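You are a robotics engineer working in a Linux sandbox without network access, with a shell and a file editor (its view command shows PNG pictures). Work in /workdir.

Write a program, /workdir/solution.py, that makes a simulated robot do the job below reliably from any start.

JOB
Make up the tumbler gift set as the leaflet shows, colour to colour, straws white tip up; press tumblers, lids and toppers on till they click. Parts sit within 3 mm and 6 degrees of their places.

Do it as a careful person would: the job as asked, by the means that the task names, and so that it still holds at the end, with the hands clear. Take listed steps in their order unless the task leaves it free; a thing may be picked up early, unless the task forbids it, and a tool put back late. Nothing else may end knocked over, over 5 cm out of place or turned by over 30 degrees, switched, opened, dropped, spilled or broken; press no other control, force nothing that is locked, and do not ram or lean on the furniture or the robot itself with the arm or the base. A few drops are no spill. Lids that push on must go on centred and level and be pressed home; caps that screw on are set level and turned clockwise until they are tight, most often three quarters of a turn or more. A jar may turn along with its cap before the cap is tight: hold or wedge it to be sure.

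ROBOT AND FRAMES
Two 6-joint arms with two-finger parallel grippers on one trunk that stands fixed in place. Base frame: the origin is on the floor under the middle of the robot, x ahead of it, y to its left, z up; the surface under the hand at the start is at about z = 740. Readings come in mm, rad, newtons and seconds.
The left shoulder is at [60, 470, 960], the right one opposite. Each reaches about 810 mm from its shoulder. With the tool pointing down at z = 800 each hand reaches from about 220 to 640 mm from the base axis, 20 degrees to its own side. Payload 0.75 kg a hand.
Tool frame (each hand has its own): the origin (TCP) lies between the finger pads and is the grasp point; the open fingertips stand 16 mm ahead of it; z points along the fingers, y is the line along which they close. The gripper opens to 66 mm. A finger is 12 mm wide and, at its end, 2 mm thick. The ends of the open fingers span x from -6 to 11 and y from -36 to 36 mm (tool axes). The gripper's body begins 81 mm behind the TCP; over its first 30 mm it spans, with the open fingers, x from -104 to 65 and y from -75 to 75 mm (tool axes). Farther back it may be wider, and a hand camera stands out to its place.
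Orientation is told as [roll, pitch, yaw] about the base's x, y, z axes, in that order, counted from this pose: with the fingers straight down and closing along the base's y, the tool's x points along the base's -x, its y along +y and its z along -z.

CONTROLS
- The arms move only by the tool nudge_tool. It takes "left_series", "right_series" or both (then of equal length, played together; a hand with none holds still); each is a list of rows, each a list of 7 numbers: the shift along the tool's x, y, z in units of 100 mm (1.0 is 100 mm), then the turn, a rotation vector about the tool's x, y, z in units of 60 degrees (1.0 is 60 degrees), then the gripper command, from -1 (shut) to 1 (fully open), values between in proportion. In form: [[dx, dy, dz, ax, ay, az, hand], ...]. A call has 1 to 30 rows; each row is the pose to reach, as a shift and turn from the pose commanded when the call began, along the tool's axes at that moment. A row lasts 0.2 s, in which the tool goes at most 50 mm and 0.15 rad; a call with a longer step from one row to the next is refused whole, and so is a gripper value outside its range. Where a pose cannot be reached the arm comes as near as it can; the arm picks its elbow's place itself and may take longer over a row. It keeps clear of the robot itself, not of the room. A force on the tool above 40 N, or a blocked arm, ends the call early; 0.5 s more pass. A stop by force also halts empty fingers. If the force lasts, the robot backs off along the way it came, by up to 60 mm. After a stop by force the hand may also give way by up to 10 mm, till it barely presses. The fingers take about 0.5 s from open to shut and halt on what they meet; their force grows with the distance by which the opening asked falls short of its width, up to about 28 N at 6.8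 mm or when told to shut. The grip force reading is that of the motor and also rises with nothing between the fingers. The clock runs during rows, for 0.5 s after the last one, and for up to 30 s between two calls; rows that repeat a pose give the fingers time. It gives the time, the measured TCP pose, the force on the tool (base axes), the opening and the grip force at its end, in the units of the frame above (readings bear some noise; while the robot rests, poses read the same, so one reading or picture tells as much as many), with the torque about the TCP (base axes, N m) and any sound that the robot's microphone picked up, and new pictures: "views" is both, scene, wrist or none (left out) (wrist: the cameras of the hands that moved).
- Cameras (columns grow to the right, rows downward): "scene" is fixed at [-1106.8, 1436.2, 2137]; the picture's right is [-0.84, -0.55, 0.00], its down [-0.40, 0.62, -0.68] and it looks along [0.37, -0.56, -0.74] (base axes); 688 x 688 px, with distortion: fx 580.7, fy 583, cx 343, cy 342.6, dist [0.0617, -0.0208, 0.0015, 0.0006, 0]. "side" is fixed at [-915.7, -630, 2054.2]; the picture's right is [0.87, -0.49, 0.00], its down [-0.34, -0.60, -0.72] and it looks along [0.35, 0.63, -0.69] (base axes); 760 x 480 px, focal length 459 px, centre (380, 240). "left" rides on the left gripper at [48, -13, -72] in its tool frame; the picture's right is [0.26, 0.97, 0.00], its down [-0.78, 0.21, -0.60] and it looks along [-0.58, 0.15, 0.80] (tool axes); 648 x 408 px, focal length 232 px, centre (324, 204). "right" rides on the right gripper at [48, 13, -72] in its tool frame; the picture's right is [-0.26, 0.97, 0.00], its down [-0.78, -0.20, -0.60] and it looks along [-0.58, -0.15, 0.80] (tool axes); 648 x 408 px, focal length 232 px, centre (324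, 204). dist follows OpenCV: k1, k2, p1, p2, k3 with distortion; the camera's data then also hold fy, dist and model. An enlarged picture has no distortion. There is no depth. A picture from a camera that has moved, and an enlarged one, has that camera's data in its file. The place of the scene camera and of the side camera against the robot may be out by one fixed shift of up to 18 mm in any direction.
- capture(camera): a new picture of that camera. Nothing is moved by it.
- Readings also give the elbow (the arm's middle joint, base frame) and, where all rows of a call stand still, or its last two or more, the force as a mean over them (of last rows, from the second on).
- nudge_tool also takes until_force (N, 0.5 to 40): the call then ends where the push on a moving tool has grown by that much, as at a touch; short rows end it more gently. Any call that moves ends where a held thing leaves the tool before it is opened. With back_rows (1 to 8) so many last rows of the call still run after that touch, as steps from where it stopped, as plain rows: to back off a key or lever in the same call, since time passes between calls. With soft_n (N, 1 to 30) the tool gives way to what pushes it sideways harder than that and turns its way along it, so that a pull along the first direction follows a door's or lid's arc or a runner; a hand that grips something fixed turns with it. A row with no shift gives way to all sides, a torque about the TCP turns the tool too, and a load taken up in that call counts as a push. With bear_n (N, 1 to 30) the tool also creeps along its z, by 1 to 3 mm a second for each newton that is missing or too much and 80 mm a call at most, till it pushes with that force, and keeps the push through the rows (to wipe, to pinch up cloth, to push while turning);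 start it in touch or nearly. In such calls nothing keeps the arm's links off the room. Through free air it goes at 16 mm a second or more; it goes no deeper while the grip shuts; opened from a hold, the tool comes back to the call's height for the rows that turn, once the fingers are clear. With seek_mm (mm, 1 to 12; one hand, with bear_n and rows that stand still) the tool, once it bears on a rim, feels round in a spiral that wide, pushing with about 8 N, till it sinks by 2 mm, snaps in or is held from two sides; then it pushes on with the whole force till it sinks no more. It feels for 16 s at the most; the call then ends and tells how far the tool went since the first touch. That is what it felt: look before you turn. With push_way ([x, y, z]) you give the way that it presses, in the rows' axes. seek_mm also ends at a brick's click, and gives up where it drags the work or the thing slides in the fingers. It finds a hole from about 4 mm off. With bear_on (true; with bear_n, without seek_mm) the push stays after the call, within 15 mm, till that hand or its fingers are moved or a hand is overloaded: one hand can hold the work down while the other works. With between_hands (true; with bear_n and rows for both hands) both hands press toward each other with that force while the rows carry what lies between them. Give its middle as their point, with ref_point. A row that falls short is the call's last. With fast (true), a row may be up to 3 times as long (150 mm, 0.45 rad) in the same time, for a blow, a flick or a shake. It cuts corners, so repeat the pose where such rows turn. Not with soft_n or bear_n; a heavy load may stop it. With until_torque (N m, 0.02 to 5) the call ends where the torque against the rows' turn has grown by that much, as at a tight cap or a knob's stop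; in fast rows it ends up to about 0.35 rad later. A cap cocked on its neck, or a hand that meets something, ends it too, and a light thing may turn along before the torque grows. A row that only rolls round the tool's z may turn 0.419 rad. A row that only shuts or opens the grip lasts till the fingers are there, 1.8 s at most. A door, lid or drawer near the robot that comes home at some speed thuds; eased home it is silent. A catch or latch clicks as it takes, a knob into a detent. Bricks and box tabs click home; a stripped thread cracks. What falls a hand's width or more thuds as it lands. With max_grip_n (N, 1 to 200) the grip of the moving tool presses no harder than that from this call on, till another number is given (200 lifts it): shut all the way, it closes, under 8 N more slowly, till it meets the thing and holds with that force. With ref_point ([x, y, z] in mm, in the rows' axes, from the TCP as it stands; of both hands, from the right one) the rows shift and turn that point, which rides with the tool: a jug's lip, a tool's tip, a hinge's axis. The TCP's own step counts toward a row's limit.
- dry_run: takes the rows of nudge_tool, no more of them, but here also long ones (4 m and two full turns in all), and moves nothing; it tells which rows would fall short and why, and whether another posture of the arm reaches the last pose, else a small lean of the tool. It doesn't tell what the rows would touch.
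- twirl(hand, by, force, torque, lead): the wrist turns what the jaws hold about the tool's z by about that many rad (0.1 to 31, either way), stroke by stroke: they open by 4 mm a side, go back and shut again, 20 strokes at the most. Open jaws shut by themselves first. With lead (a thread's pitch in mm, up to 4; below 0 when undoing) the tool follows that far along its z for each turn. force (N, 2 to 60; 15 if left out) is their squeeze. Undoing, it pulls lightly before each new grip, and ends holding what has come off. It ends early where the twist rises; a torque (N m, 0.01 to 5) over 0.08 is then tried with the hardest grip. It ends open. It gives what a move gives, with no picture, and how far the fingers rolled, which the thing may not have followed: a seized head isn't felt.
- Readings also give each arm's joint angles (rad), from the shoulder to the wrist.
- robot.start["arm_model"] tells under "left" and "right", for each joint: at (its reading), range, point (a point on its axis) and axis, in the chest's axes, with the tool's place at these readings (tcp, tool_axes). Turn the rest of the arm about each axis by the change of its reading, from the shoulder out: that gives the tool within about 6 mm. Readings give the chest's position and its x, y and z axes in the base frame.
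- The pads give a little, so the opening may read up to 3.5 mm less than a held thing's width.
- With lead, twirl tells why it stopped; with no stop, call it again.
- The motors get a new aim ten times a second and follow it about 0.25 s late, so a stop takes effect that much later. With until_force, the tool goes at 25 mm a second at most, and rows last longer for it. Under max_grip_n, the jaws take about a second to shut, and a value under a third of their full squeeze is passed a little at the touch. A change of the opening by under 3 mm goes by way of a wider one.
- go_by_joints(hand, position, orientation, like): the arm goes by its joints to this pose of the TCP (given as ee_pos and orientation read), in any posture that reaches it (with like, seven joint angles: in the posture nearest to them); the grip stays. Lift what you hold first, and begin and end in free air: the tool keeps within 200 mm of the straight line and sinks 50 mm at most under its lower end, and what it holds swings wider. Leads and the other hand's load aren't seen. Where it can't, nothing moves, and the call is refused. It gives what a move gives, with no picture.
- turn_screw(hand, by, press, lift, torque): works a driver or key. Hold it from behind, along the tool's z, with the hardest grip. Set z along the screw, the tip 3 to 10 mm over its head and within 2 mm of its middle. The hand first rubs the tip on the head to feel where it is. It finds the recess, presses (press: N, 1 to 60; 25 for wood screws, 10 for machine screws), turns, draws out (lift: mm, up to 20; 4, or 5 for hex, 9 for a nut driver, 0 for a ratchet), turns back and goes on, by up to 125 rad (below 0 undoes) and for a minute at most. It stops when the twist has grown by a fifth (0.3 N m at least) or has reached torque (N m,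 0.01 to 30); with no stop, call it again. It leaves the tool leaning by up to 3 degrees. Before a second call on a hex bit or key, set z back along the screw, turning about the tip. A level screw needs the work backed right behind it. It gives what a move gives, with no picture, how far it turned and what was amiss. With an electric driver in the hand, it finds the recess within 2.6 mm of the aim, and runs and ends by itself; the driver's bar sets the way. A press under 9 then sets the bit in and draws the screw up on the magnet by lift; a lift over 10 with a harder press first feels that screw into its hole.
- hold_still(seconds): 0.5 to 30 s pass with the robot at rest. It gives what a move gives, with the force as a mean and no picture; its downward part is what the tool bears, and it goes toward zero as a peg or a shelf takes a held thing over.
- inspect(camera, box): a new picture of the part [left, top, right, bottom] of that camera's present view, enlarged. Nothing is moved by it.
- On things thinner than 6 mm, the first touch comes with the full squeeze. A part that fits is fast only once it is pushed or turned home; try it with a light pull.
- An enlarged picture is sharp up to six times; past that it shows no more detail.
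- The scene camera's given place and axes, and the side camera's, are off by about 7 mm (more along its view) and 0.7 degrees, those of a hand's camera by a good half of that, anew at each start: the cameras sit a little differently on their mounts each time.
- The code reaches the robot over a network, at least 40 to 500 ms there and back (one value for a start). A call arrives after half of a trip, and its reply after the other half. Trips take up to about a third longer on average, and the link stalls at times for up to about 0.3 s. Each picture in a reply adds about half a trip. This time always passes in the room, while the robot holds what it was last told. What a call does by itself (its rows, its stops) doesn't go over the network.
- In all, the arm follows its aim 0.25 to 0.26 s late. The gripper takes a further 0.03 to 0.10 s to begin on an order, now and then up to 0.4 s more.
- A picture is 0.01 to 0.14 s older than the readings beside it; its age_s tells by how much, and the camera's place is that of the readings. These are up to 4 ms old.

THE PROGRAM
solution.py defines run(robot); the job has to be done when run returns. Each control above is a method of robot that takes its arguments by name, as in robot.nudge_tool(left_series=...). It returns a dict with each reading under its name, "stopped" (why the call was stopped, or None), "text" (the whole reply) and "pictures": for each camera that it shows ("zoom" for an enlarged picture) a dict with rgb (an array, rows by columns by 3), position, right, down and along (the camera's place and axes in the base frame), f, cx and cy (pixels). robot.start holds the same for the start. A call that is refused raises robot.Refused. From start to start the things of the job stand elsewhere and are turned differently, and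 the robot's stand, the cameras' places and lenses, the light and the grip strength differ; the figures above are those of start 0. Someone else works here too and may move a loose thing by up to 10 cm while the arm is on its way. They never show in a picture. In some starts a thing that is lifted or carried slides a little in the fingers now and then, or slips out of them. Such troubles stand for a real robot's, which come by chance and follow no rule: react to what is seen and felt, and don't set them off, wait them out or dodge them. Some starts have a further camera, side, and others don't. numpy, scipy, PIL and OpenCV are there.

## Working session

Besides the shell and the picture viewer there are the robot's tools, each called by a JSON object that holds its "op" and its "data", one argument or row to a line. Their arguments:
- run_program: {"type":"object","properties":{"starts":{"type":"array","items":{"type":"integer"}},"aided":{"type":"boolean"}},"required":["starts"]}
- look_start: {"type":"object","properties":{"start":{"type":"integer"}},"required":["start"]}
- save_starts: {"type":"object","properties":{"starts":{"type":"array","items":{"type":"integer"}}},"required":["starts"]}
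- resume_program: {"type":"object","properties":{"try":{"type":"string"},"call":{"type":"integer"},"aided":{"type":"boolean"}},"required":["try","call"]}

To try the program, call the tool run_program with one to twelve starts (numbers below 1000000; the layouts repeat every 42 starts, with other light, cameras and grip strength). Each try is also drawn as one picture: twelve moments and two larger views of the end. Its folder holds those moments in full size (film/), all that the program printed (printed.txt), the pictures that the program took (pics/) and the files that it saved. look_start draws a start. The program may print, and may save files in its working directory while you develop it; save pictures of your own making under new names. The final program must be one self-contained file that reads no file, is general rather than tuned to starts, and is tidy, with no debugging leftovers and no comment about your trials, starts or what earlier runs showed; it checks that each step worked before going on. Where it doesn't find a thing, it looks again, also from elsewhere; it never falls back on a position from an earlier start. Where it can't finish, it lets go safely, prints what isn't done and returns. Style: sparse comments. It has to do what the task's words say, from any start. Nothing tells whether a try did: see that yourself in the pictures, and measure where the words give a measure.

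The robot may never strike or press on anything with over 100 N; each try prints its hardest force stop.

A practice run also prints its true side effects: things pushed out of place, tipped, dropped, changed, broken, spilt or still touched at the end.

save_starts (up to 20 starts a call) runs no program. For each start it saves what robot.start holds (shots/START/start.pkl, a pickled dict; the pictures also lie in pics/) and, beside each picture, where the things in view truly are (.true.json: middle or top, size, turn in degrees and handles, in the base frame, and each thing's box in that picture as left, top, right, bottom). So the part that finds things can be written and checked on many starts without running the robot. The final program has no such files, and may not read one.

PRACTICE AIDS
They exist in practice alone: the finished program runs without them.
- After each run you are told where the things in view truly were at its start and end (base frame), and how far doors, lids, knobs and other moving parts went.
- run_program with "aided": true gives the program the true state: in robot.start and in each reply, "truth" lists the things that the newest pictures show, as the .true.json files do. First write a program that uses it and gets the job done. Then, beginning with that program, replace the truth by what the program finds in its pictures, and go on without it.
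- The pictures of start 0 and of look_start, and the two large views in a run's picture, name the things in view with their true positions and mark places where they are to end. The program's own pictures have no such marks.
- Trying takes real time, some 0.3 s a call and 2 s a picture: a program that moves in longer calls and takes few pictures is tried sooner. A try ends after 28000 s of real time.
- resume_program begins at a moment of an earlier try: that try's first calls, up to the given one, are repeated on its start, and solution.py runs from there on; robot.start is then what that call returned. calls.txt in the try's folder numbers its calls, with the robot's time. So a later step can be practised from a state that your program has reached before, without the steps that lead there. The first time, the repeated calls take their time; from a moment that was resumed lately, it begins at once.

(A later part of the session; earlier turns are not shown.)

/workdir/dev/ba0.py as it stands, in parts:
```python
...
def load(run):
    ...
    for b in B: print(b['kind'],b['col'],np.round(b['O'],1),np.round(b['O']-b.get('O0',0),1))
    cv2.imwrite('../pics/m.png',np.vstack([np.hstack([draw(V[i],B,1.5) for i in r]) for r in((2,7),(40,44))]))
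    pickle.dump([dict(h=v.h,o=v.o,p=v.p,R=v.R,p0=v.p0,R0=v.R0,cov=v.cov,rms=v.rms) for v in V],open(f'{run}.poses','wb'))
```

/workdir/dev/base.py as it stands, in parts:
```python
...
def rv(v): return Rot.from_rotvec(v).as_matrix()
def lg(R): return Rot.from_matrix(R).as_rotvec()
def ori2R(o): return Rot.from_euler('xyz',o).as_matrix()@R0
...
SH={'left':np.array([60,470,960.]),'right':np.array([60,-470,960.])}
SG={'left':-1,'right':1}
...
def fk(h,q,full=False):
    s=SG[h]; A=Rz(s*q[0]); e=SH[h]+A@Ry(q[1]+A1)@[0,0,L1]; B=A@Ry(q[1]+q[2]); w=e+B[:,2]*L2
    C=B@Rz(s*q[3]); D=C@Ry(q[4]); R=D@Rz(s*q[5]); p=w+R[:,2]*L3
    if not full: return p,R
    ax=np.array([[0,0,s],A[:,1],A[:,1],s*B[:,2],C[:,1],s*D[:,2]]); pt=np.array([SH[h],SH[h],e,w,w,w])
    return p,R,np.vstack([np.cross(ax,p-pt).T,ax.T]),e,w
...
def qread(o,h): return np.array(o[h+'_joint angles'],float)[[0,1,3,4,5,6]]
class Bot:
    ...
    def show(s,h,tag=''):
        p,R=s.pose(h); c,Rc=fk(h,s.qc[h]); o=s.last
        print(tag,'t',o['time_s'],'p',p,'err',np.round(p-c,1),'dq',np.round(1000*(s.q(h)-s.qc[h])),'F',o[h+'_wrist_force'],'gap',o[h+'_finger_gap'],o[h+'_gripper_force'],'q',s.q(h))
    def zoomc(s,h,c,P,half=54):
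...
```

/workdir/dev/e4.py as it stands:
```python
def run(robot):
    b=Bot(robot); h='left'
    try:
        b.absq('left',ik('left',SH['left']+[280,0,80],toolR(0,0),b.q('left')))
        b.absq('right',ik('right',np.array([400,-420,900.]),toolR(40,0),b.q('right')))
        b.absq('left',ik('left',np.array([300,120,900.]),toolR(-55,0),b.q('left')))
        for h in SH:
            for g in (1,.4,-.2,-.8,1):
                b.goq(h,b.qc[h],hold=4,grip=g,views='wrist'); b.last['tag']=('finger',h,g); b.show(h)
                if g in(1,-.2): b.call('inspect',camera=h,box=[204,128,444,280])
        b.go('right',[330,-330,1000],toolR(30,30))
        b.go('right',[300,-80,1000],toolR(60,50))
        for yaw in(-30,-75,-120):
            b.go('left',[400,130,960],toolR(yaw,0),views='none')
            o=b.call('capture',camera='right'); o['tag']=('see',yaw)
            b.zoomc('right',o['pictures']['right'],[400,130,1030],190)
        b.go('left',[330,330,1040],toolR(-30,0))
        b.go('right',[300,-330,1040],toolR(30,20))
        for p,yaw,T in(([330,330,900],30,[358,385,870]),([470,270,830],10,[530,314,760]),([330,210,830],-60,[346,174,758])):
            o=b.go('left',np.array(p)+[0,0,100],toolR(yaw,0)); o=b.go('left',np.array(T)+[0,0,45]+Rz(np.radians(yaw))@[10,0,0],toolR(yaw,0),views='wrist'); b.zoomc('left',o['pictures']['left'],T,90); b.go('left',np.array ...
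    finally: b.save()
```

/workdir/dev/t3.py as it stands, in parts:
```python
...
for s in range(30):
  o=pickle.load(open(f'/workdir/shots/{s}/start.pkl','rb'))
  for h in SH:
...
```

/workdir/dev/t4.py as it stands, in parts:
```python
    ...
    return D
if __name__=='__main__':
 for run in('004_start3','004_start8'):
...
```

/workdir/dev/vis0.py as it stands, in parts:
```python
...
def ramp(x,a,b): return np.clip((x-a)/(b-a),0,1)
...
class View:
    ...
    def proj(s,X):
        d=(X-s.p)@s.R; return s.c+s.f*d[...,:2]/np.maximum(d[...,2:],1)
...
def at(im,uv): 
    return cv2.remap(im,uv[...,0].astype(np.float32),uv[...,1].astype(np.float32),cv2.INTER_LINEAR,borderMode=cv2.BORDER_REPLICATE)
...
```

View /workdir/pics/m.png

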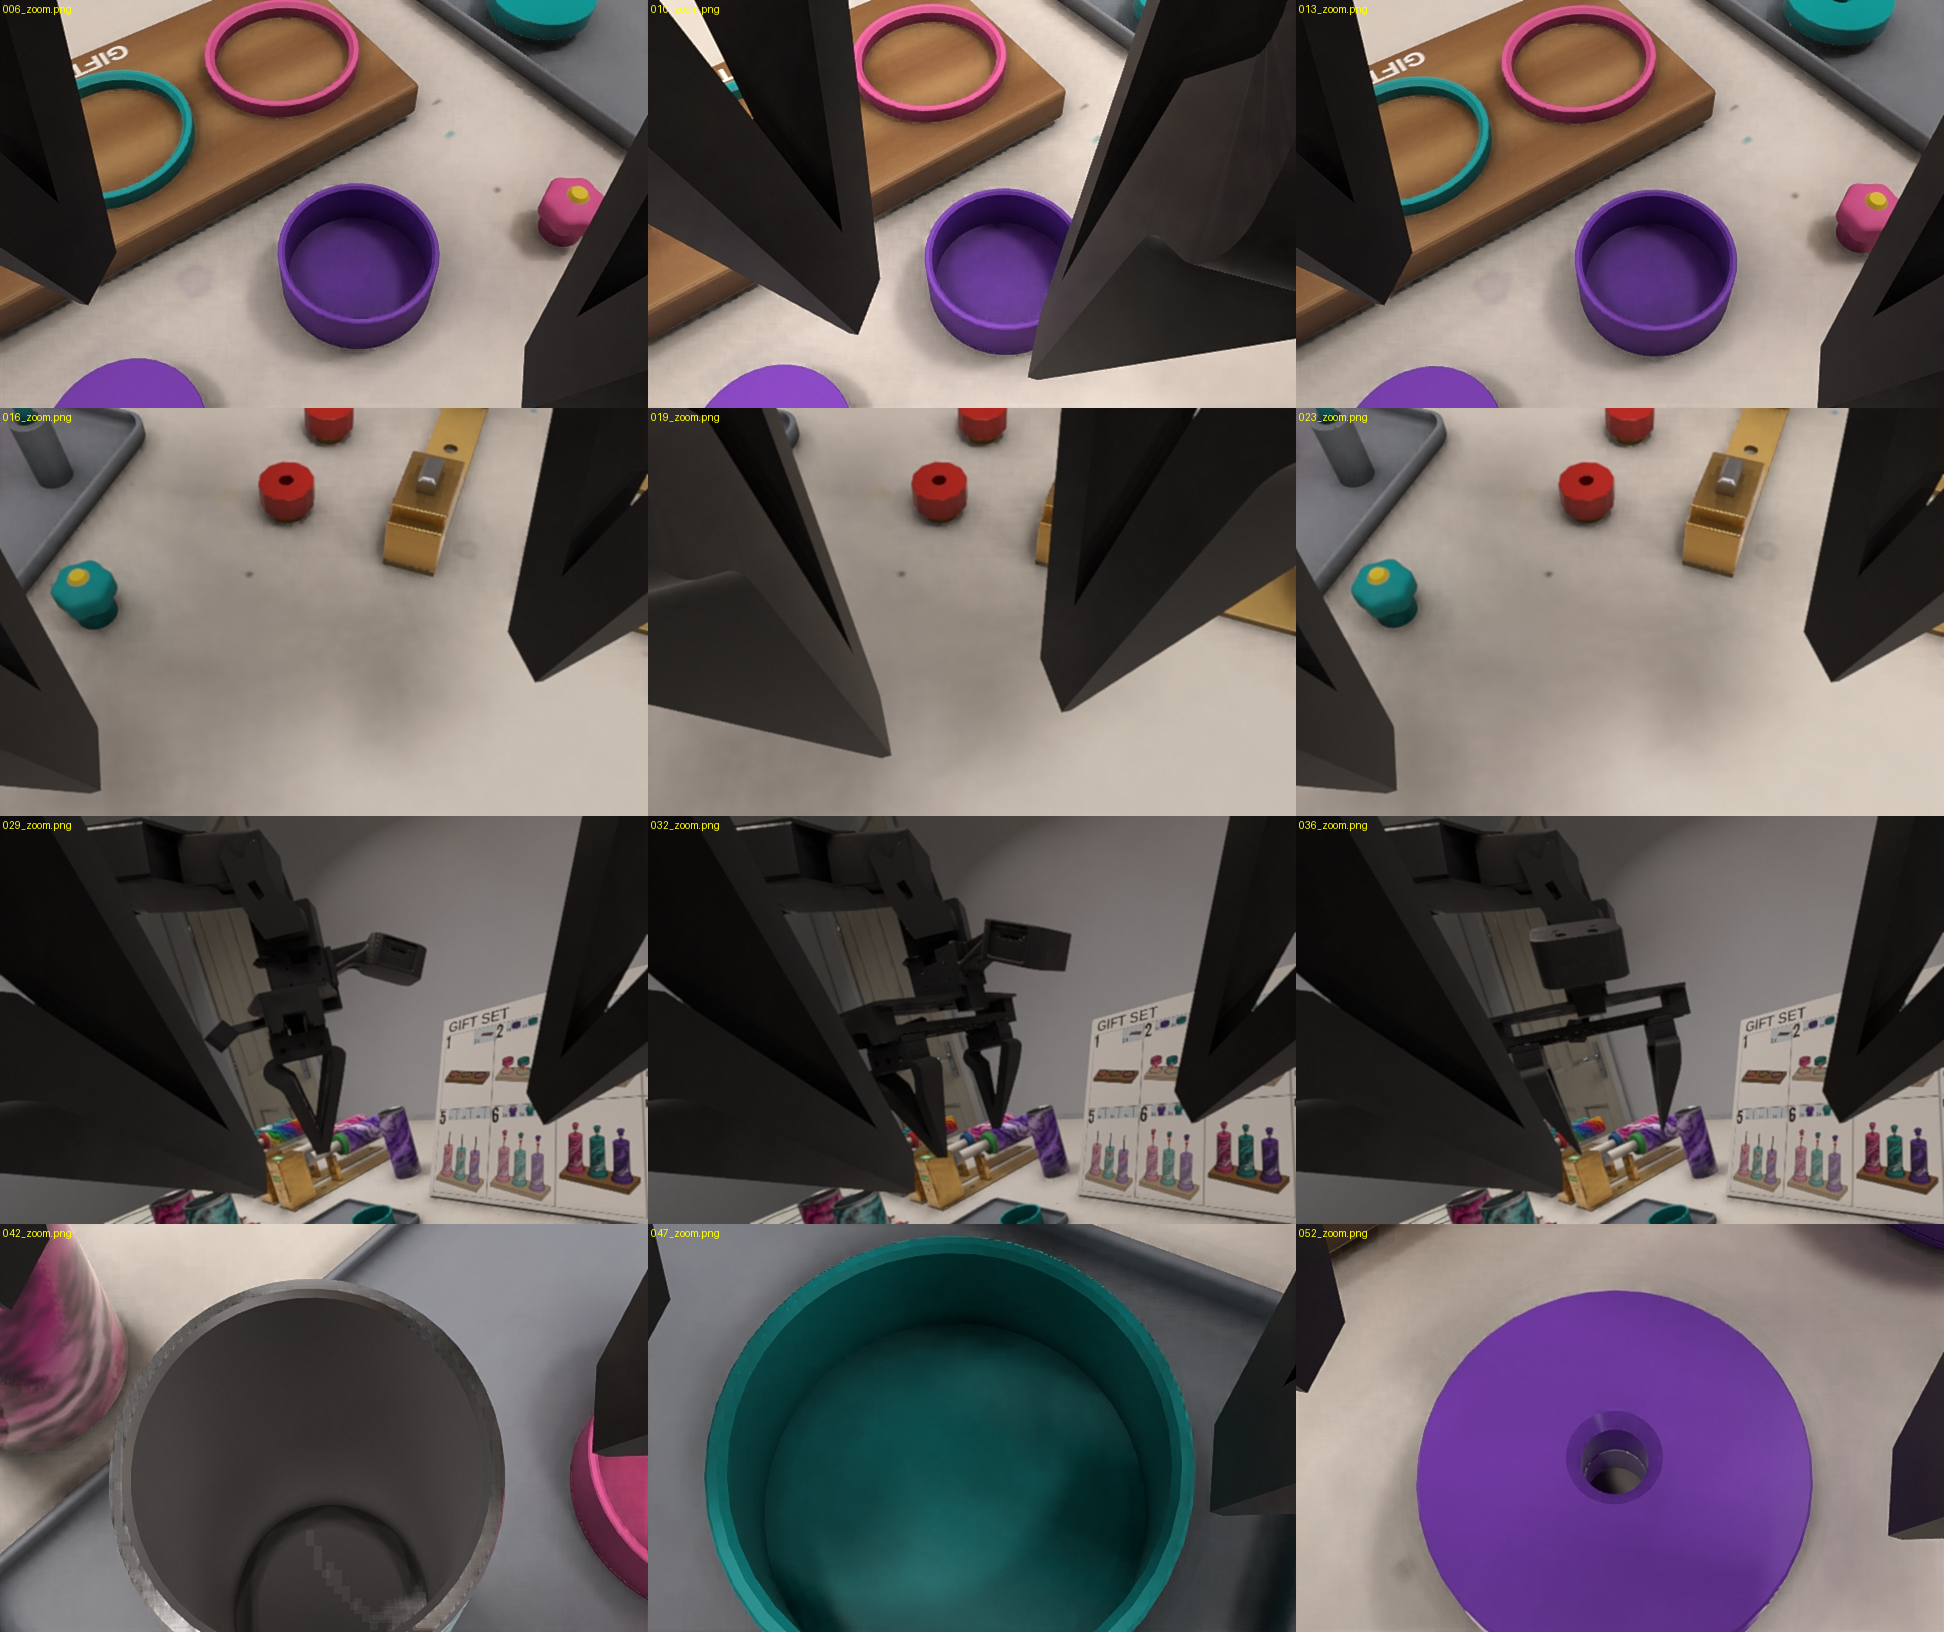

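```bash
cd /workdir/dev; cat > fing0.py <<'E'
from vis0 import *
from scipy.optimize import least_squares
np.set_printoptions(linewidth=200,suppress=True,precision=2)
def camtool(h):
    s=SG[h]; p=np.array([48,12.7*s,-72.]); a=-p/np.linalg.norm(p); a=np.array([-.5768,-.1528*s,.8025]); r=np.array([-.256*s,.9667,0]); a/=np.linalg.norm(a); r-=a*(a@r); r/=np.linalg.norm(r)
    return p,np.stack([r,np.cross(a,r),a],1)
def segs(F,gap,s):
    t,xa,xc,yc,ya=F; out=[]
    for k in(1,-1):
        P=lambda x,y,z:np.array([x,k*(gap/2+y),z])
        out+=[(P(-6,0,16),P(xa,ya,-14),np.array([-1,-k,0.])),(P(-6,0,16),P(6,0,16),np.array([0,-k,1.])),(P(6,t,16),P(xc,yc,-4),np.array([1,k,1.]))]
    return out
def edges(v,p,R,F,gap,w):
    res=[]
    for i,(A,B,o) in enumerate(segs(F,gap,0)):
        t=np.linspace(.15,.85,8) if i%3==1 else np.linspace(.08,1,20); X=A+np.outer(t,B-A); d=(X-p)@R; uv=v.c+v.f*d[:,:2]/d[:,2:]
        N=np.cross(A-p,B-p); N*=np.sign(N@o); n=(N@R)[:2]; n/=np.linalg.norm(n)
        s=np.arange(-w-2,w+2.1,.5); I=at(v.im,uv[:,None]+s[None,:,None]*n).max(2)
        E=(I[:,2:]-I[:,:-2])[:,3:-3]; S=E*(I[:,:-8]<85)*np.exp(-.5*(s[4:-4]/w)**2); j=np.clip(S.argmax(1),1,S.shape[1]-2); k=np.arange(len(j))
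        a,b,c=E[k,j-1],E[k,j],E[k,j+1]; dd=s[4:-4][j]+.25*np.clip((a-c)/(a-2*b+c-1e-6),-1,1); m=uv+dd[:,None]*n
        ok=(S[k,j]>12)&(m>3).all(1)&(m<[644,404]).all(1); res.append(m[ok])
    return res
def resid(v,p,R,F,gap,M):
    r=[]
    for (A,B,o),m in zip(segs(F,gap,0),M):
        N=np.cross(A-p,B-p); N*=np.sign(N@o); N=N@R; r.append((np.c_[m-v.c,np.full(len(m),v.f)]@N)/np.hypot(*N[:2]))
    return np.concatenate(r)
if __name__=='__main__':
  L=pickle.load(open('/workdir/runs/006_start3/log.pkl','rb')); V=[]
  for n,k,o in L:
    if o.get('tag',[0])[0]=='finger':
        h=o['tag'][1]; v=View(o['pictures'][h],np.ones(3,np.float32)); v.h=h; v.gap=o[h+'_finger_gap']; V.append(v)
  x=np.r_[2,-12,16,5,0,-5,0,3,0,0,0,-1,0,3,0,0,0,0,0.]
  def cam(x,h):
    p,R=camtool(h); y=x[5:11] if h=='left' else x[11:17]; return p+y[:3],rv(y[3:]/57.3)@R
  G=lambda x,v:v.gap+x[17+(v.h=='right')]
  for w in(20,14,10,6,4,3,2,2):
    M=[edges(v,*cam(x,v.h),x[:5],G(x,v),w) for v in V]
    f=lambda x:np.concatenate([resid(v,*cam(x,v.h),x[:5],G(x,v),m) for v,m in zip(V,M) if v.gap>20]+[x[8:11]/.4*3,x[14:17]/.4*3,x[17:]*(3 if w<4 else 30),x[4:5]*3,(x[:1]-2)*3])
    r=least_squares(f,x,loss='cauchy',f_scale=w/5); x=r.x; print(w,x,np.median(np.abs(r.fun)))
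  ims=[]
  for v in V:
    im=cv2.resize((255*(v.im/255)**.6).astype(np.uint8),None,fx=2,fy=2,interpolation=cv2.INTER_CUBIC); p,R=cam(x,v.h)
    for A,B,o in segs(x[:5],G(x,v),0):
        d=(np.array([A,B])-p)@R; uv=(v.c+v.f*d[:,:2]/d[:,2:]+.5)*2-.5; cv2.line(im,*[tuple(np.round(u*8).astype(int)) for u in uv],(255,255,0),1,cv2.LINE_AA,3)
    ims.append(im[::-1,::-1,::-1][200:700,320:968])
  cv2.imwrite('../pics/m.png',np.vstack([np.hstack(ims[:3]),np.hstack(ims[5:8])]))
E
python3 fing0.py
```

```text
20 [ -2.04 -15.91   6.97  16.04   2.86  -9.04  -0.77   1.98   0.01   0.03   0.49  -4.96  -1.27   4.97   0.02   0.02   0.21   0.01   0.02] 0.33704519469747746
14 [ -3.77 -15.8    8.2   10.65   2.76  -9.25  -1.     1.08  -0.04   0.07   0.35  -5.1   -1.23   4.38   0.01  -0.08   0.25   0.01   0.02] 0.27051735113508063
10 [ -4.73 -16.01   7.2   13.5    2.78  -9.41  -1.02   1.09  -0.05   0.06   0.34  -5.28  -1.18   4.36   0.03  -0.06   0.28   0.     0.02] 0.23160493183892208
6 [ -4.48 -16.09   7.77  11.55   2.81  -9.4   -0.96   1.2   -0.02   0.04   0.37  -5.32  -1.16   4.42   0.03  -0.04   0.29   0.     0.02] 0.23080688892078877
4 [ -4.87 -16.23   7.44  12.52   2.83  -9.44  -0.95   1.19  -0.01   0.02   0.38  -5.4   -1.11   4.41   0.05  -0.03   0.31  -0.     0.01] 0.2178971084147482
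3 [ -4.83 -16.02   7.81  11.32   2.72  -9.4   -0.9    1.14   0.02   0.02   0.38  -5.14  -1.06   3.82   0.03  -0.02   0.33   0.03   0.38] 0.18215700812603414
2 [ -4.75 -16.06   7.51  12.11   2.72  -9.44  -0.88   1.19   0.03   0.01   0.4   -5.18  -1.02   3.81   0.05  -0.01   0.35   0.     0.38] 0.18219549061884324
2 [ -5.11 -16.04   7.69  11.61   2.71  -9.45  -0.9    1.19   0.02   0.01   0.38  -5.18  -1.05   3.83   0.03  -0.01   0.34   0.01   0.37] 0.17319441466864952
```

View /workdir/pics/m.png

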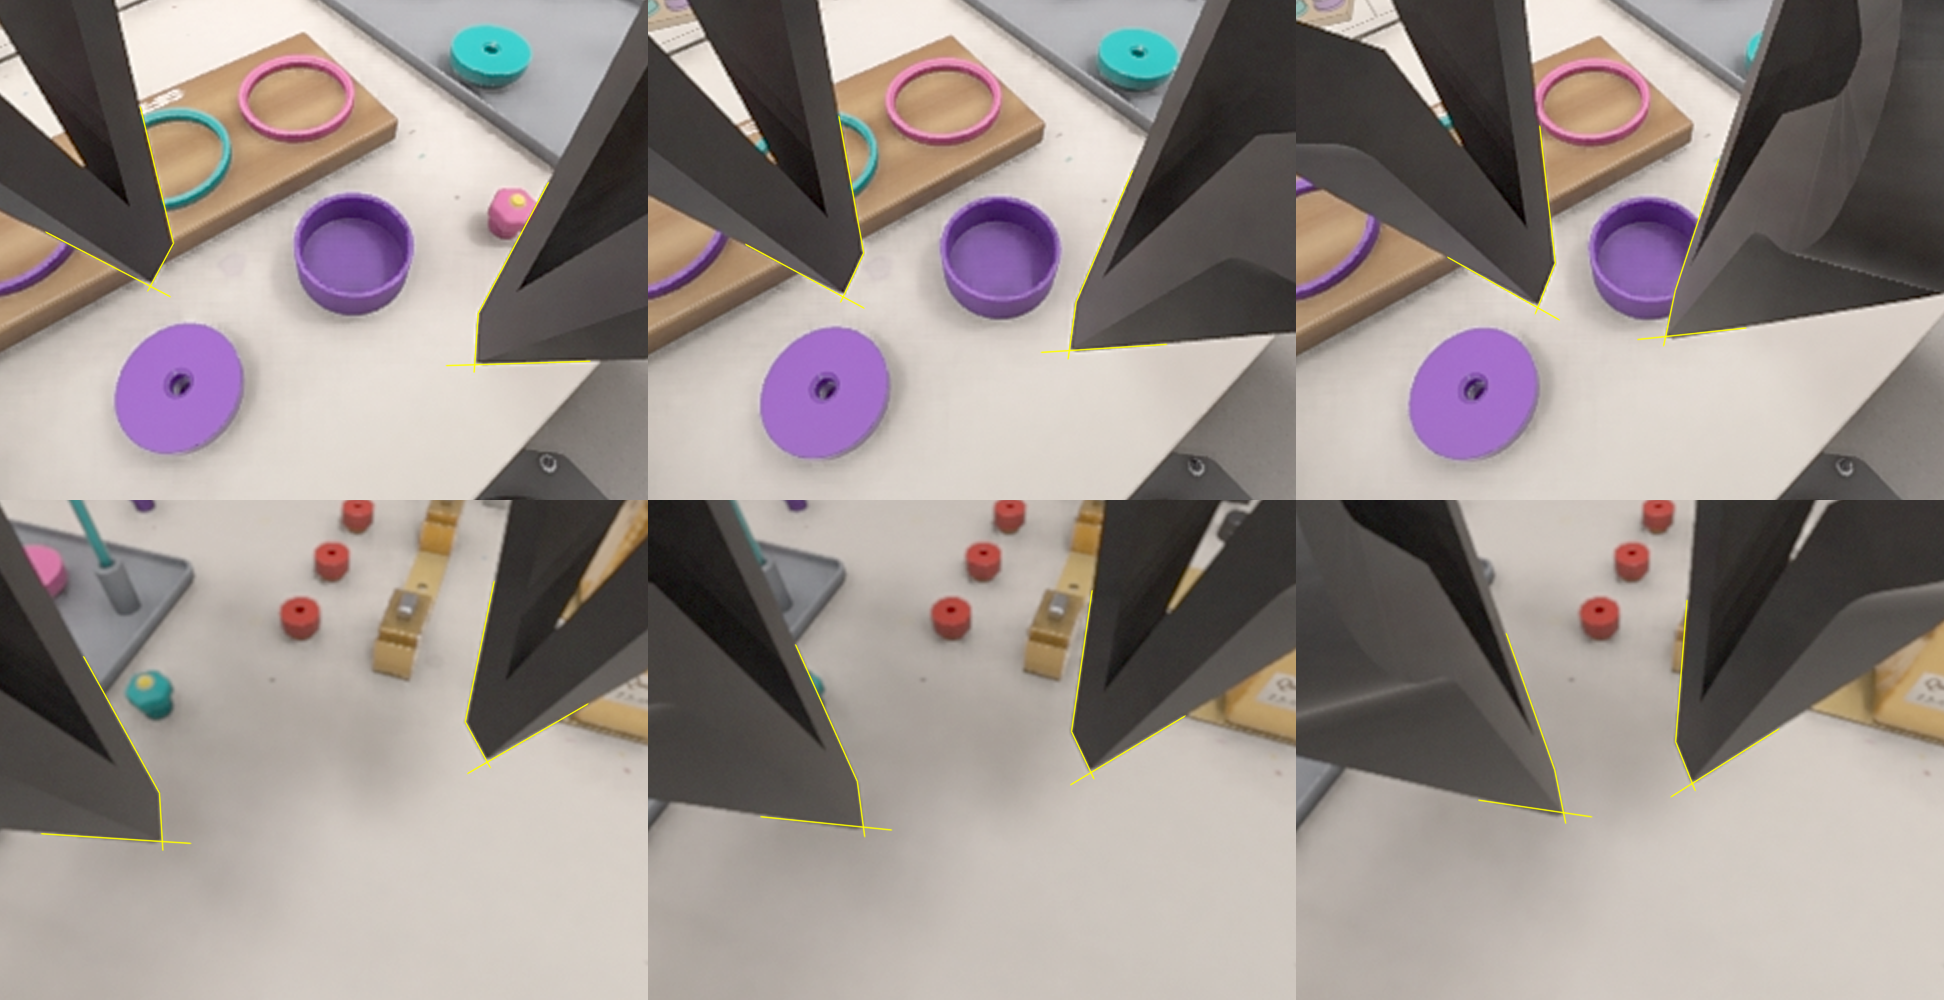

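```bash
cd /workdir/dev; cat > fing1.py <<'E'
import fing0
from fing0 import *
def segs(F,gap,s):
    xa0,xa,ya,xb,xc0,t,xc,yc,yb=F; out=[]
    for k in(1,-1):
        P=lambda x,y,z:np.array([x,k*(gap/2+y),z])
        out+=[(P(xa0,yb,16),P(xa,ya,-14),np.array([-1,-k,0.])),(P(xa0,yb,16),P(xa0+12,yb,16+xb),np.array([0,-k,1.])),(P(xc0,t,16),P(xc,yc,-4),np.array([1,k,1.]))]
    return out
fing0.segs=segs
def cam(y,h):
    p,R=camtool(h); return p+y[:3],rv(y[3:]/57.3)@R
def coarse(v,F):
    p,R=camtool(v.h); g=np.arange(-14,14.1,1.5); T=np.stack(np.meshgrid(g,g,g),-1).reshape(-1,3); sc=-(T**2).sum(1)*.01
    D=cv2.GaussianBlur(ramp(v.im.max(2),95,55).astype(np.float32),(0,0),1.5)
    for A,B,o in segs(F,v.gap,0):
        X=A+np.outer(np.linspace(.1,.9,6),B-A); N=np.cross(A-p,B-p); N*=np.sign(N@o); n=(N@R)[:2]; n/=np.linalg.norm(n)
        d=(X[None]-p-T[:,None])@R; uv=v.c+v.f*d[...,:2]/d[...,2:]; sc=sc+(at(D,uv-3*n)-at(D,uv+3*n)).sum(1)
    return np.r_[T[sc.argmax()],0,0,0]
if __name__=='__main__':
  L=pickle.load(open('/workdir/runs/006_start3/log.pkl','rb')); G=[[],[]]
  for n,k,o in L:
    if o.get('tag',[0])[0]=='finger':
        h=o['tag'][1]; v=View(o['pictures'][h],np.ones(3,np.float32)); v.h=h; v.gap=o[h+'_finger_gap']
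        if v.gap>20: G[h=='right'].append(v)
  for s in range(30):
    o=pickle.load(open(f'/workdir/shots/{s}/start.pkl','rb'))
    for h in SH: v=View(o['pictures'][h],np.ones(3,np.float32)); v.h=h; v.gap=66.; G.append([v])
  F=np.array([-6,-16,2.7,0,6.5,1,14,5,0]); Y=np.array([coarse(g[0],F) for g in G])
  for w in(6,4,3,2,2):
    M=[[edges(v,*cam(y,v.h),F,v.gap,w) for v in g] for g,y in zip(G,Y)]
    def f1(F,y,g,m): return np.concatenate([resid(v,*cam(y,v.h),F,v.gap,mm) for v,mm in zip(g,m)])
    for it in range(4):
        H=np.zeros((9+6*len(G),)*2); b=np.zeros(len(H)); rr=[]
        for i,(g,y,m) in enumerate(zip(G,Y,M)):
            r=f1(F,y,g,m); z=np.r_[F,y]; J=np.array([(f1((z+e)[:9],(z+e)[9:],g,m)-r)/1e-3 for e in np.eye(15)*1e-3]).T; W=1/(1+(r/(w/5))**2)/.6**2*(4 if i<2 else 1)
            ix=np.r_[:9,9+6*i:15+6*i]; H[np.ix_(ix,ix)]+=J.T@(J*W[:,None]); b[ix]-=J.T@(W*r); rr.append(np.median(np.abs(r)))
            P=1/np.array([4,4,4,.25,.25,.25])**2; H[ix[9:],ix[9:]]+=P; b[ix[9:]]-=P*y
        H[:9,:9]+=np.eye(9)*.01
        x=np.linalg.solve(H,b); F=F+x[:9]; Y=Y+x[9:].reshape(-1,6)
    print(w,F,np.sqrt(np.diag(np.linalg.inv(H)))[:9],np.median(rr))
  print(Y.mean(0),Y.std(0)); print(Y[[0,1,8,9,18,19]]); print(np.round(rr,2))
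E
python3 fing1.py
```

```text
6 [ -2.13 -12.95   3.11   2.39   7.95   2.84  12.49  10.12   0.15] [0.51 0.51 0.03 0.11 0.51 0.11 0.51 0.19 0.03] 0.1492360825530838
4 [ -1.86 -12.36   2.9   -0.06   7.82   2.47  12.05  10.58   0.05] [0.51 0.51 0.03 0.1  0.51 0.15 0.51 0.14 0.03] 0.1175820186871748
3 [ -1.81 -12.3    2.87  -0.19   7.86   2.38  12.07  10.54   0.02] [0.51 0.51 0.04 0.1  0.51 0.15 0.51 0.14 0.03] 0.11119117073668133
2 [ -1.81 -12.29   2.87  -0.15   7.87   2.35  12.07  10.56   0.02] [0.51 0.51 0.04 0.11 0.51 0.15 0.51 0.14 0.03] 0.10461224255147056
2 [ -1.81 -12.31   2.88  -0.16   7.87   2.36  12.06  10.61   0.02] [0.51 0.51 0.04 0.11 0.51 0.15 0.51 0.14 0.03] 0.10068692505205673
[ 0.   -0.13 -1.08 -0.02 -0.    0.06] [3.13 2.07 4.14 0.15 0.09 0.25]
[[-5.24 -0.85  1.06  0.01 -0.07  0.48]
 [-1.59 -1.    4.18  0.13  0.21  0.31]
 [-5.38 -1.12  1.35 -0.12 -0.11  0.37]
 [-1.4  -1.25  4.38  0.01  0.07  0.26]
 [ 5.45 -5.96 -6.84  0.1   0.04  0.08]
 [ 3.93  2.04 -1.73 -0.2   0.13  0.33]]
[0.11 0.14 0.09 0.11 0.13 0.15 0.1  0.1  0.11 0.12 0.12 0.14 0.13 0.1  0.09 0.1  0.1  0.13 0.08 0.12 0.09 0.08 0.07 0.08 0.11 0.1  0.13 0.1  0.09 0.09 0.12 0.1  0.11 0.14 0.11 0.14 0.09 0.08 0.07
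 0.12 0.11 0.12 0.1  0.18 0.09 0.09 0.21 0.07 0.1  0.07 0.11 0.1  0.08 0.08 0.1  0.08 0.1  0.2  0.09 0.08 0.1  0.11]
```

```bash
cd /workdir/dev; cat > t6.py <<'E'
from fing0 import *
from t4 import gtau
for run in('004_start3','004_start8'):
  L=pickle.load(open(f'/workdir/runs/{run}/log.pkl','rb'))
  for h in SH:
    D=[];E=[]
    for n,k,o in L:
        if h in o.get('pictures',{}) and 'left_ee_pos' in o:
            v=View(o['pictures'][h],np.ones(3,np.float32)); R=ori2R(o[h+'_orientation']); p=np.array(o[h+'_ee_pos']); pc,Rc=camtool(h)
            D.append(np.r_[R.T@(v.p-p),1000*lg(R.T@v.R@Rc.T)])
            q=qread(o,h); p2,R2=fk(h,q); E.append(np.r_[R2.T@(v.p-p2),1000*lg(R2.T@v.R@Rc.T)])
    print(run,h,np.mean(D,0),np.std(D,0),np.mean(E,0),np.std(E,0))
# gripper model overlay
L=pickle.load(open('/workdir/runs/006_start3/log.pkl','rb')); ims=[]
OFF={'left':np.radians([-0.12,0.42,-0.7,-0.42,1.4,1.56]),'right':np.radians([-0.49,0.3,-0.44,1.15,0.39,4.26])}
def box(x,y,z): return np.array([[a,b,c] for a in x for b in y for c in z],float)
def hulls(gap,s):
    H=[]
    for k in(1,-1):
        y=lambda a,b:(k*(gap/2+a),k*(gap/2+b))
        A,B,C,D=box((-2,8),y(0,2.5),(16,)),box((-12.5,15),y(2.5,15),(-14,)),box((-23,32),y(5,24),(-42,)),box((-23,18),y(3,26),(-81,))
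        H+=[np.r_[A,B],np.r_[B,C],np.r_[C,D]]
    H+=[box((-25,25),(-75,75),(-81,-105)),box((-30,25),(-30,30),(-105,-210)),box((-104,-60),(-24,24),(-92,-135)),box((-60,-25),(-15,15),(-105,-135)),box((25,66),(13*s-12,13*s+12),(-68,-98))]
    return H
for i,(n,k,o) in enumerate(L):
    if 'left_ee_pos' in o: last=o
    if o.get('tag',[0])[0]=='see':
        v=View(L[i+1][2]['pictures']['zoom'],np.ones(3,np.float32)); p,R=fk('right',qread(last,'right')+OFF['right']); pc,Rc=camtool('right'); v.p=p+R@(pc+[-2.8,-1.7,2]); v.R=R@Rc
        p,R=fk('left',qread(last,'left')+OFF['left']); im=cv2.resize((255*(v.im/160).clip(0,1)**.6).astype(np.uint8),None,fx=2.5,fy=2.5,interpolation=cv2.INTER_CUBIC)
        for H in hulls(66,-1): cv2.polylines(im,[cv2.convexHull(np.round((v.proj(H@R.T+p)+.5)*2.5).astype(np.int32))],True,(255,255,0),1,cv2.LINE_AA)
        ims.append(im[::-1,::-1,::-1][:900,450:1100])
cv2.imwrite('../pics/m.png',np.hstack(ims))
E
python3 t6.py
```

```text
004_start3 left [ 49.12 -11.93 -72.07   0.97   0.08   0.73] [0.39 0.47 0.26 0.7  0.87 0.65] [ 49.08 -11.97 -72.02   0.82  -0.68  -0.25] [0.45 0.48 0.35 0.77 0.9  0.97]
004_start3 right [ 48.16  12.39 -72.52   0.05   0.51   0.82] [0.26 0.16 0.18 0.74 0.56 0.56] [ 48.13  12.43 -72.54   0.24  -0.04   1.92] [0.38 0.29 0.34 0.68 1.   0.82]
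004_start8 left [ 49.61 -13.63 -72.     2.03  -0.79   0.83] [0.33 0.59 0.35 0.65 0.98 0.62] [ 49.58 -13.64 -72.01   1.83  -1.34   0.28] [0.37 0.66 0.47 0.8  1.57 0.98]
004_start8 right [ 47.81  12.73 -72.33   0.81   1.58   1.14] [0.18 0.34 0.18 0.92 0.8  0.64] [ 47.71  12.78 -72.43   1.02   0.62   1.95] [0.32 0.41 0.3  1.   0.96 0.8 ]
```

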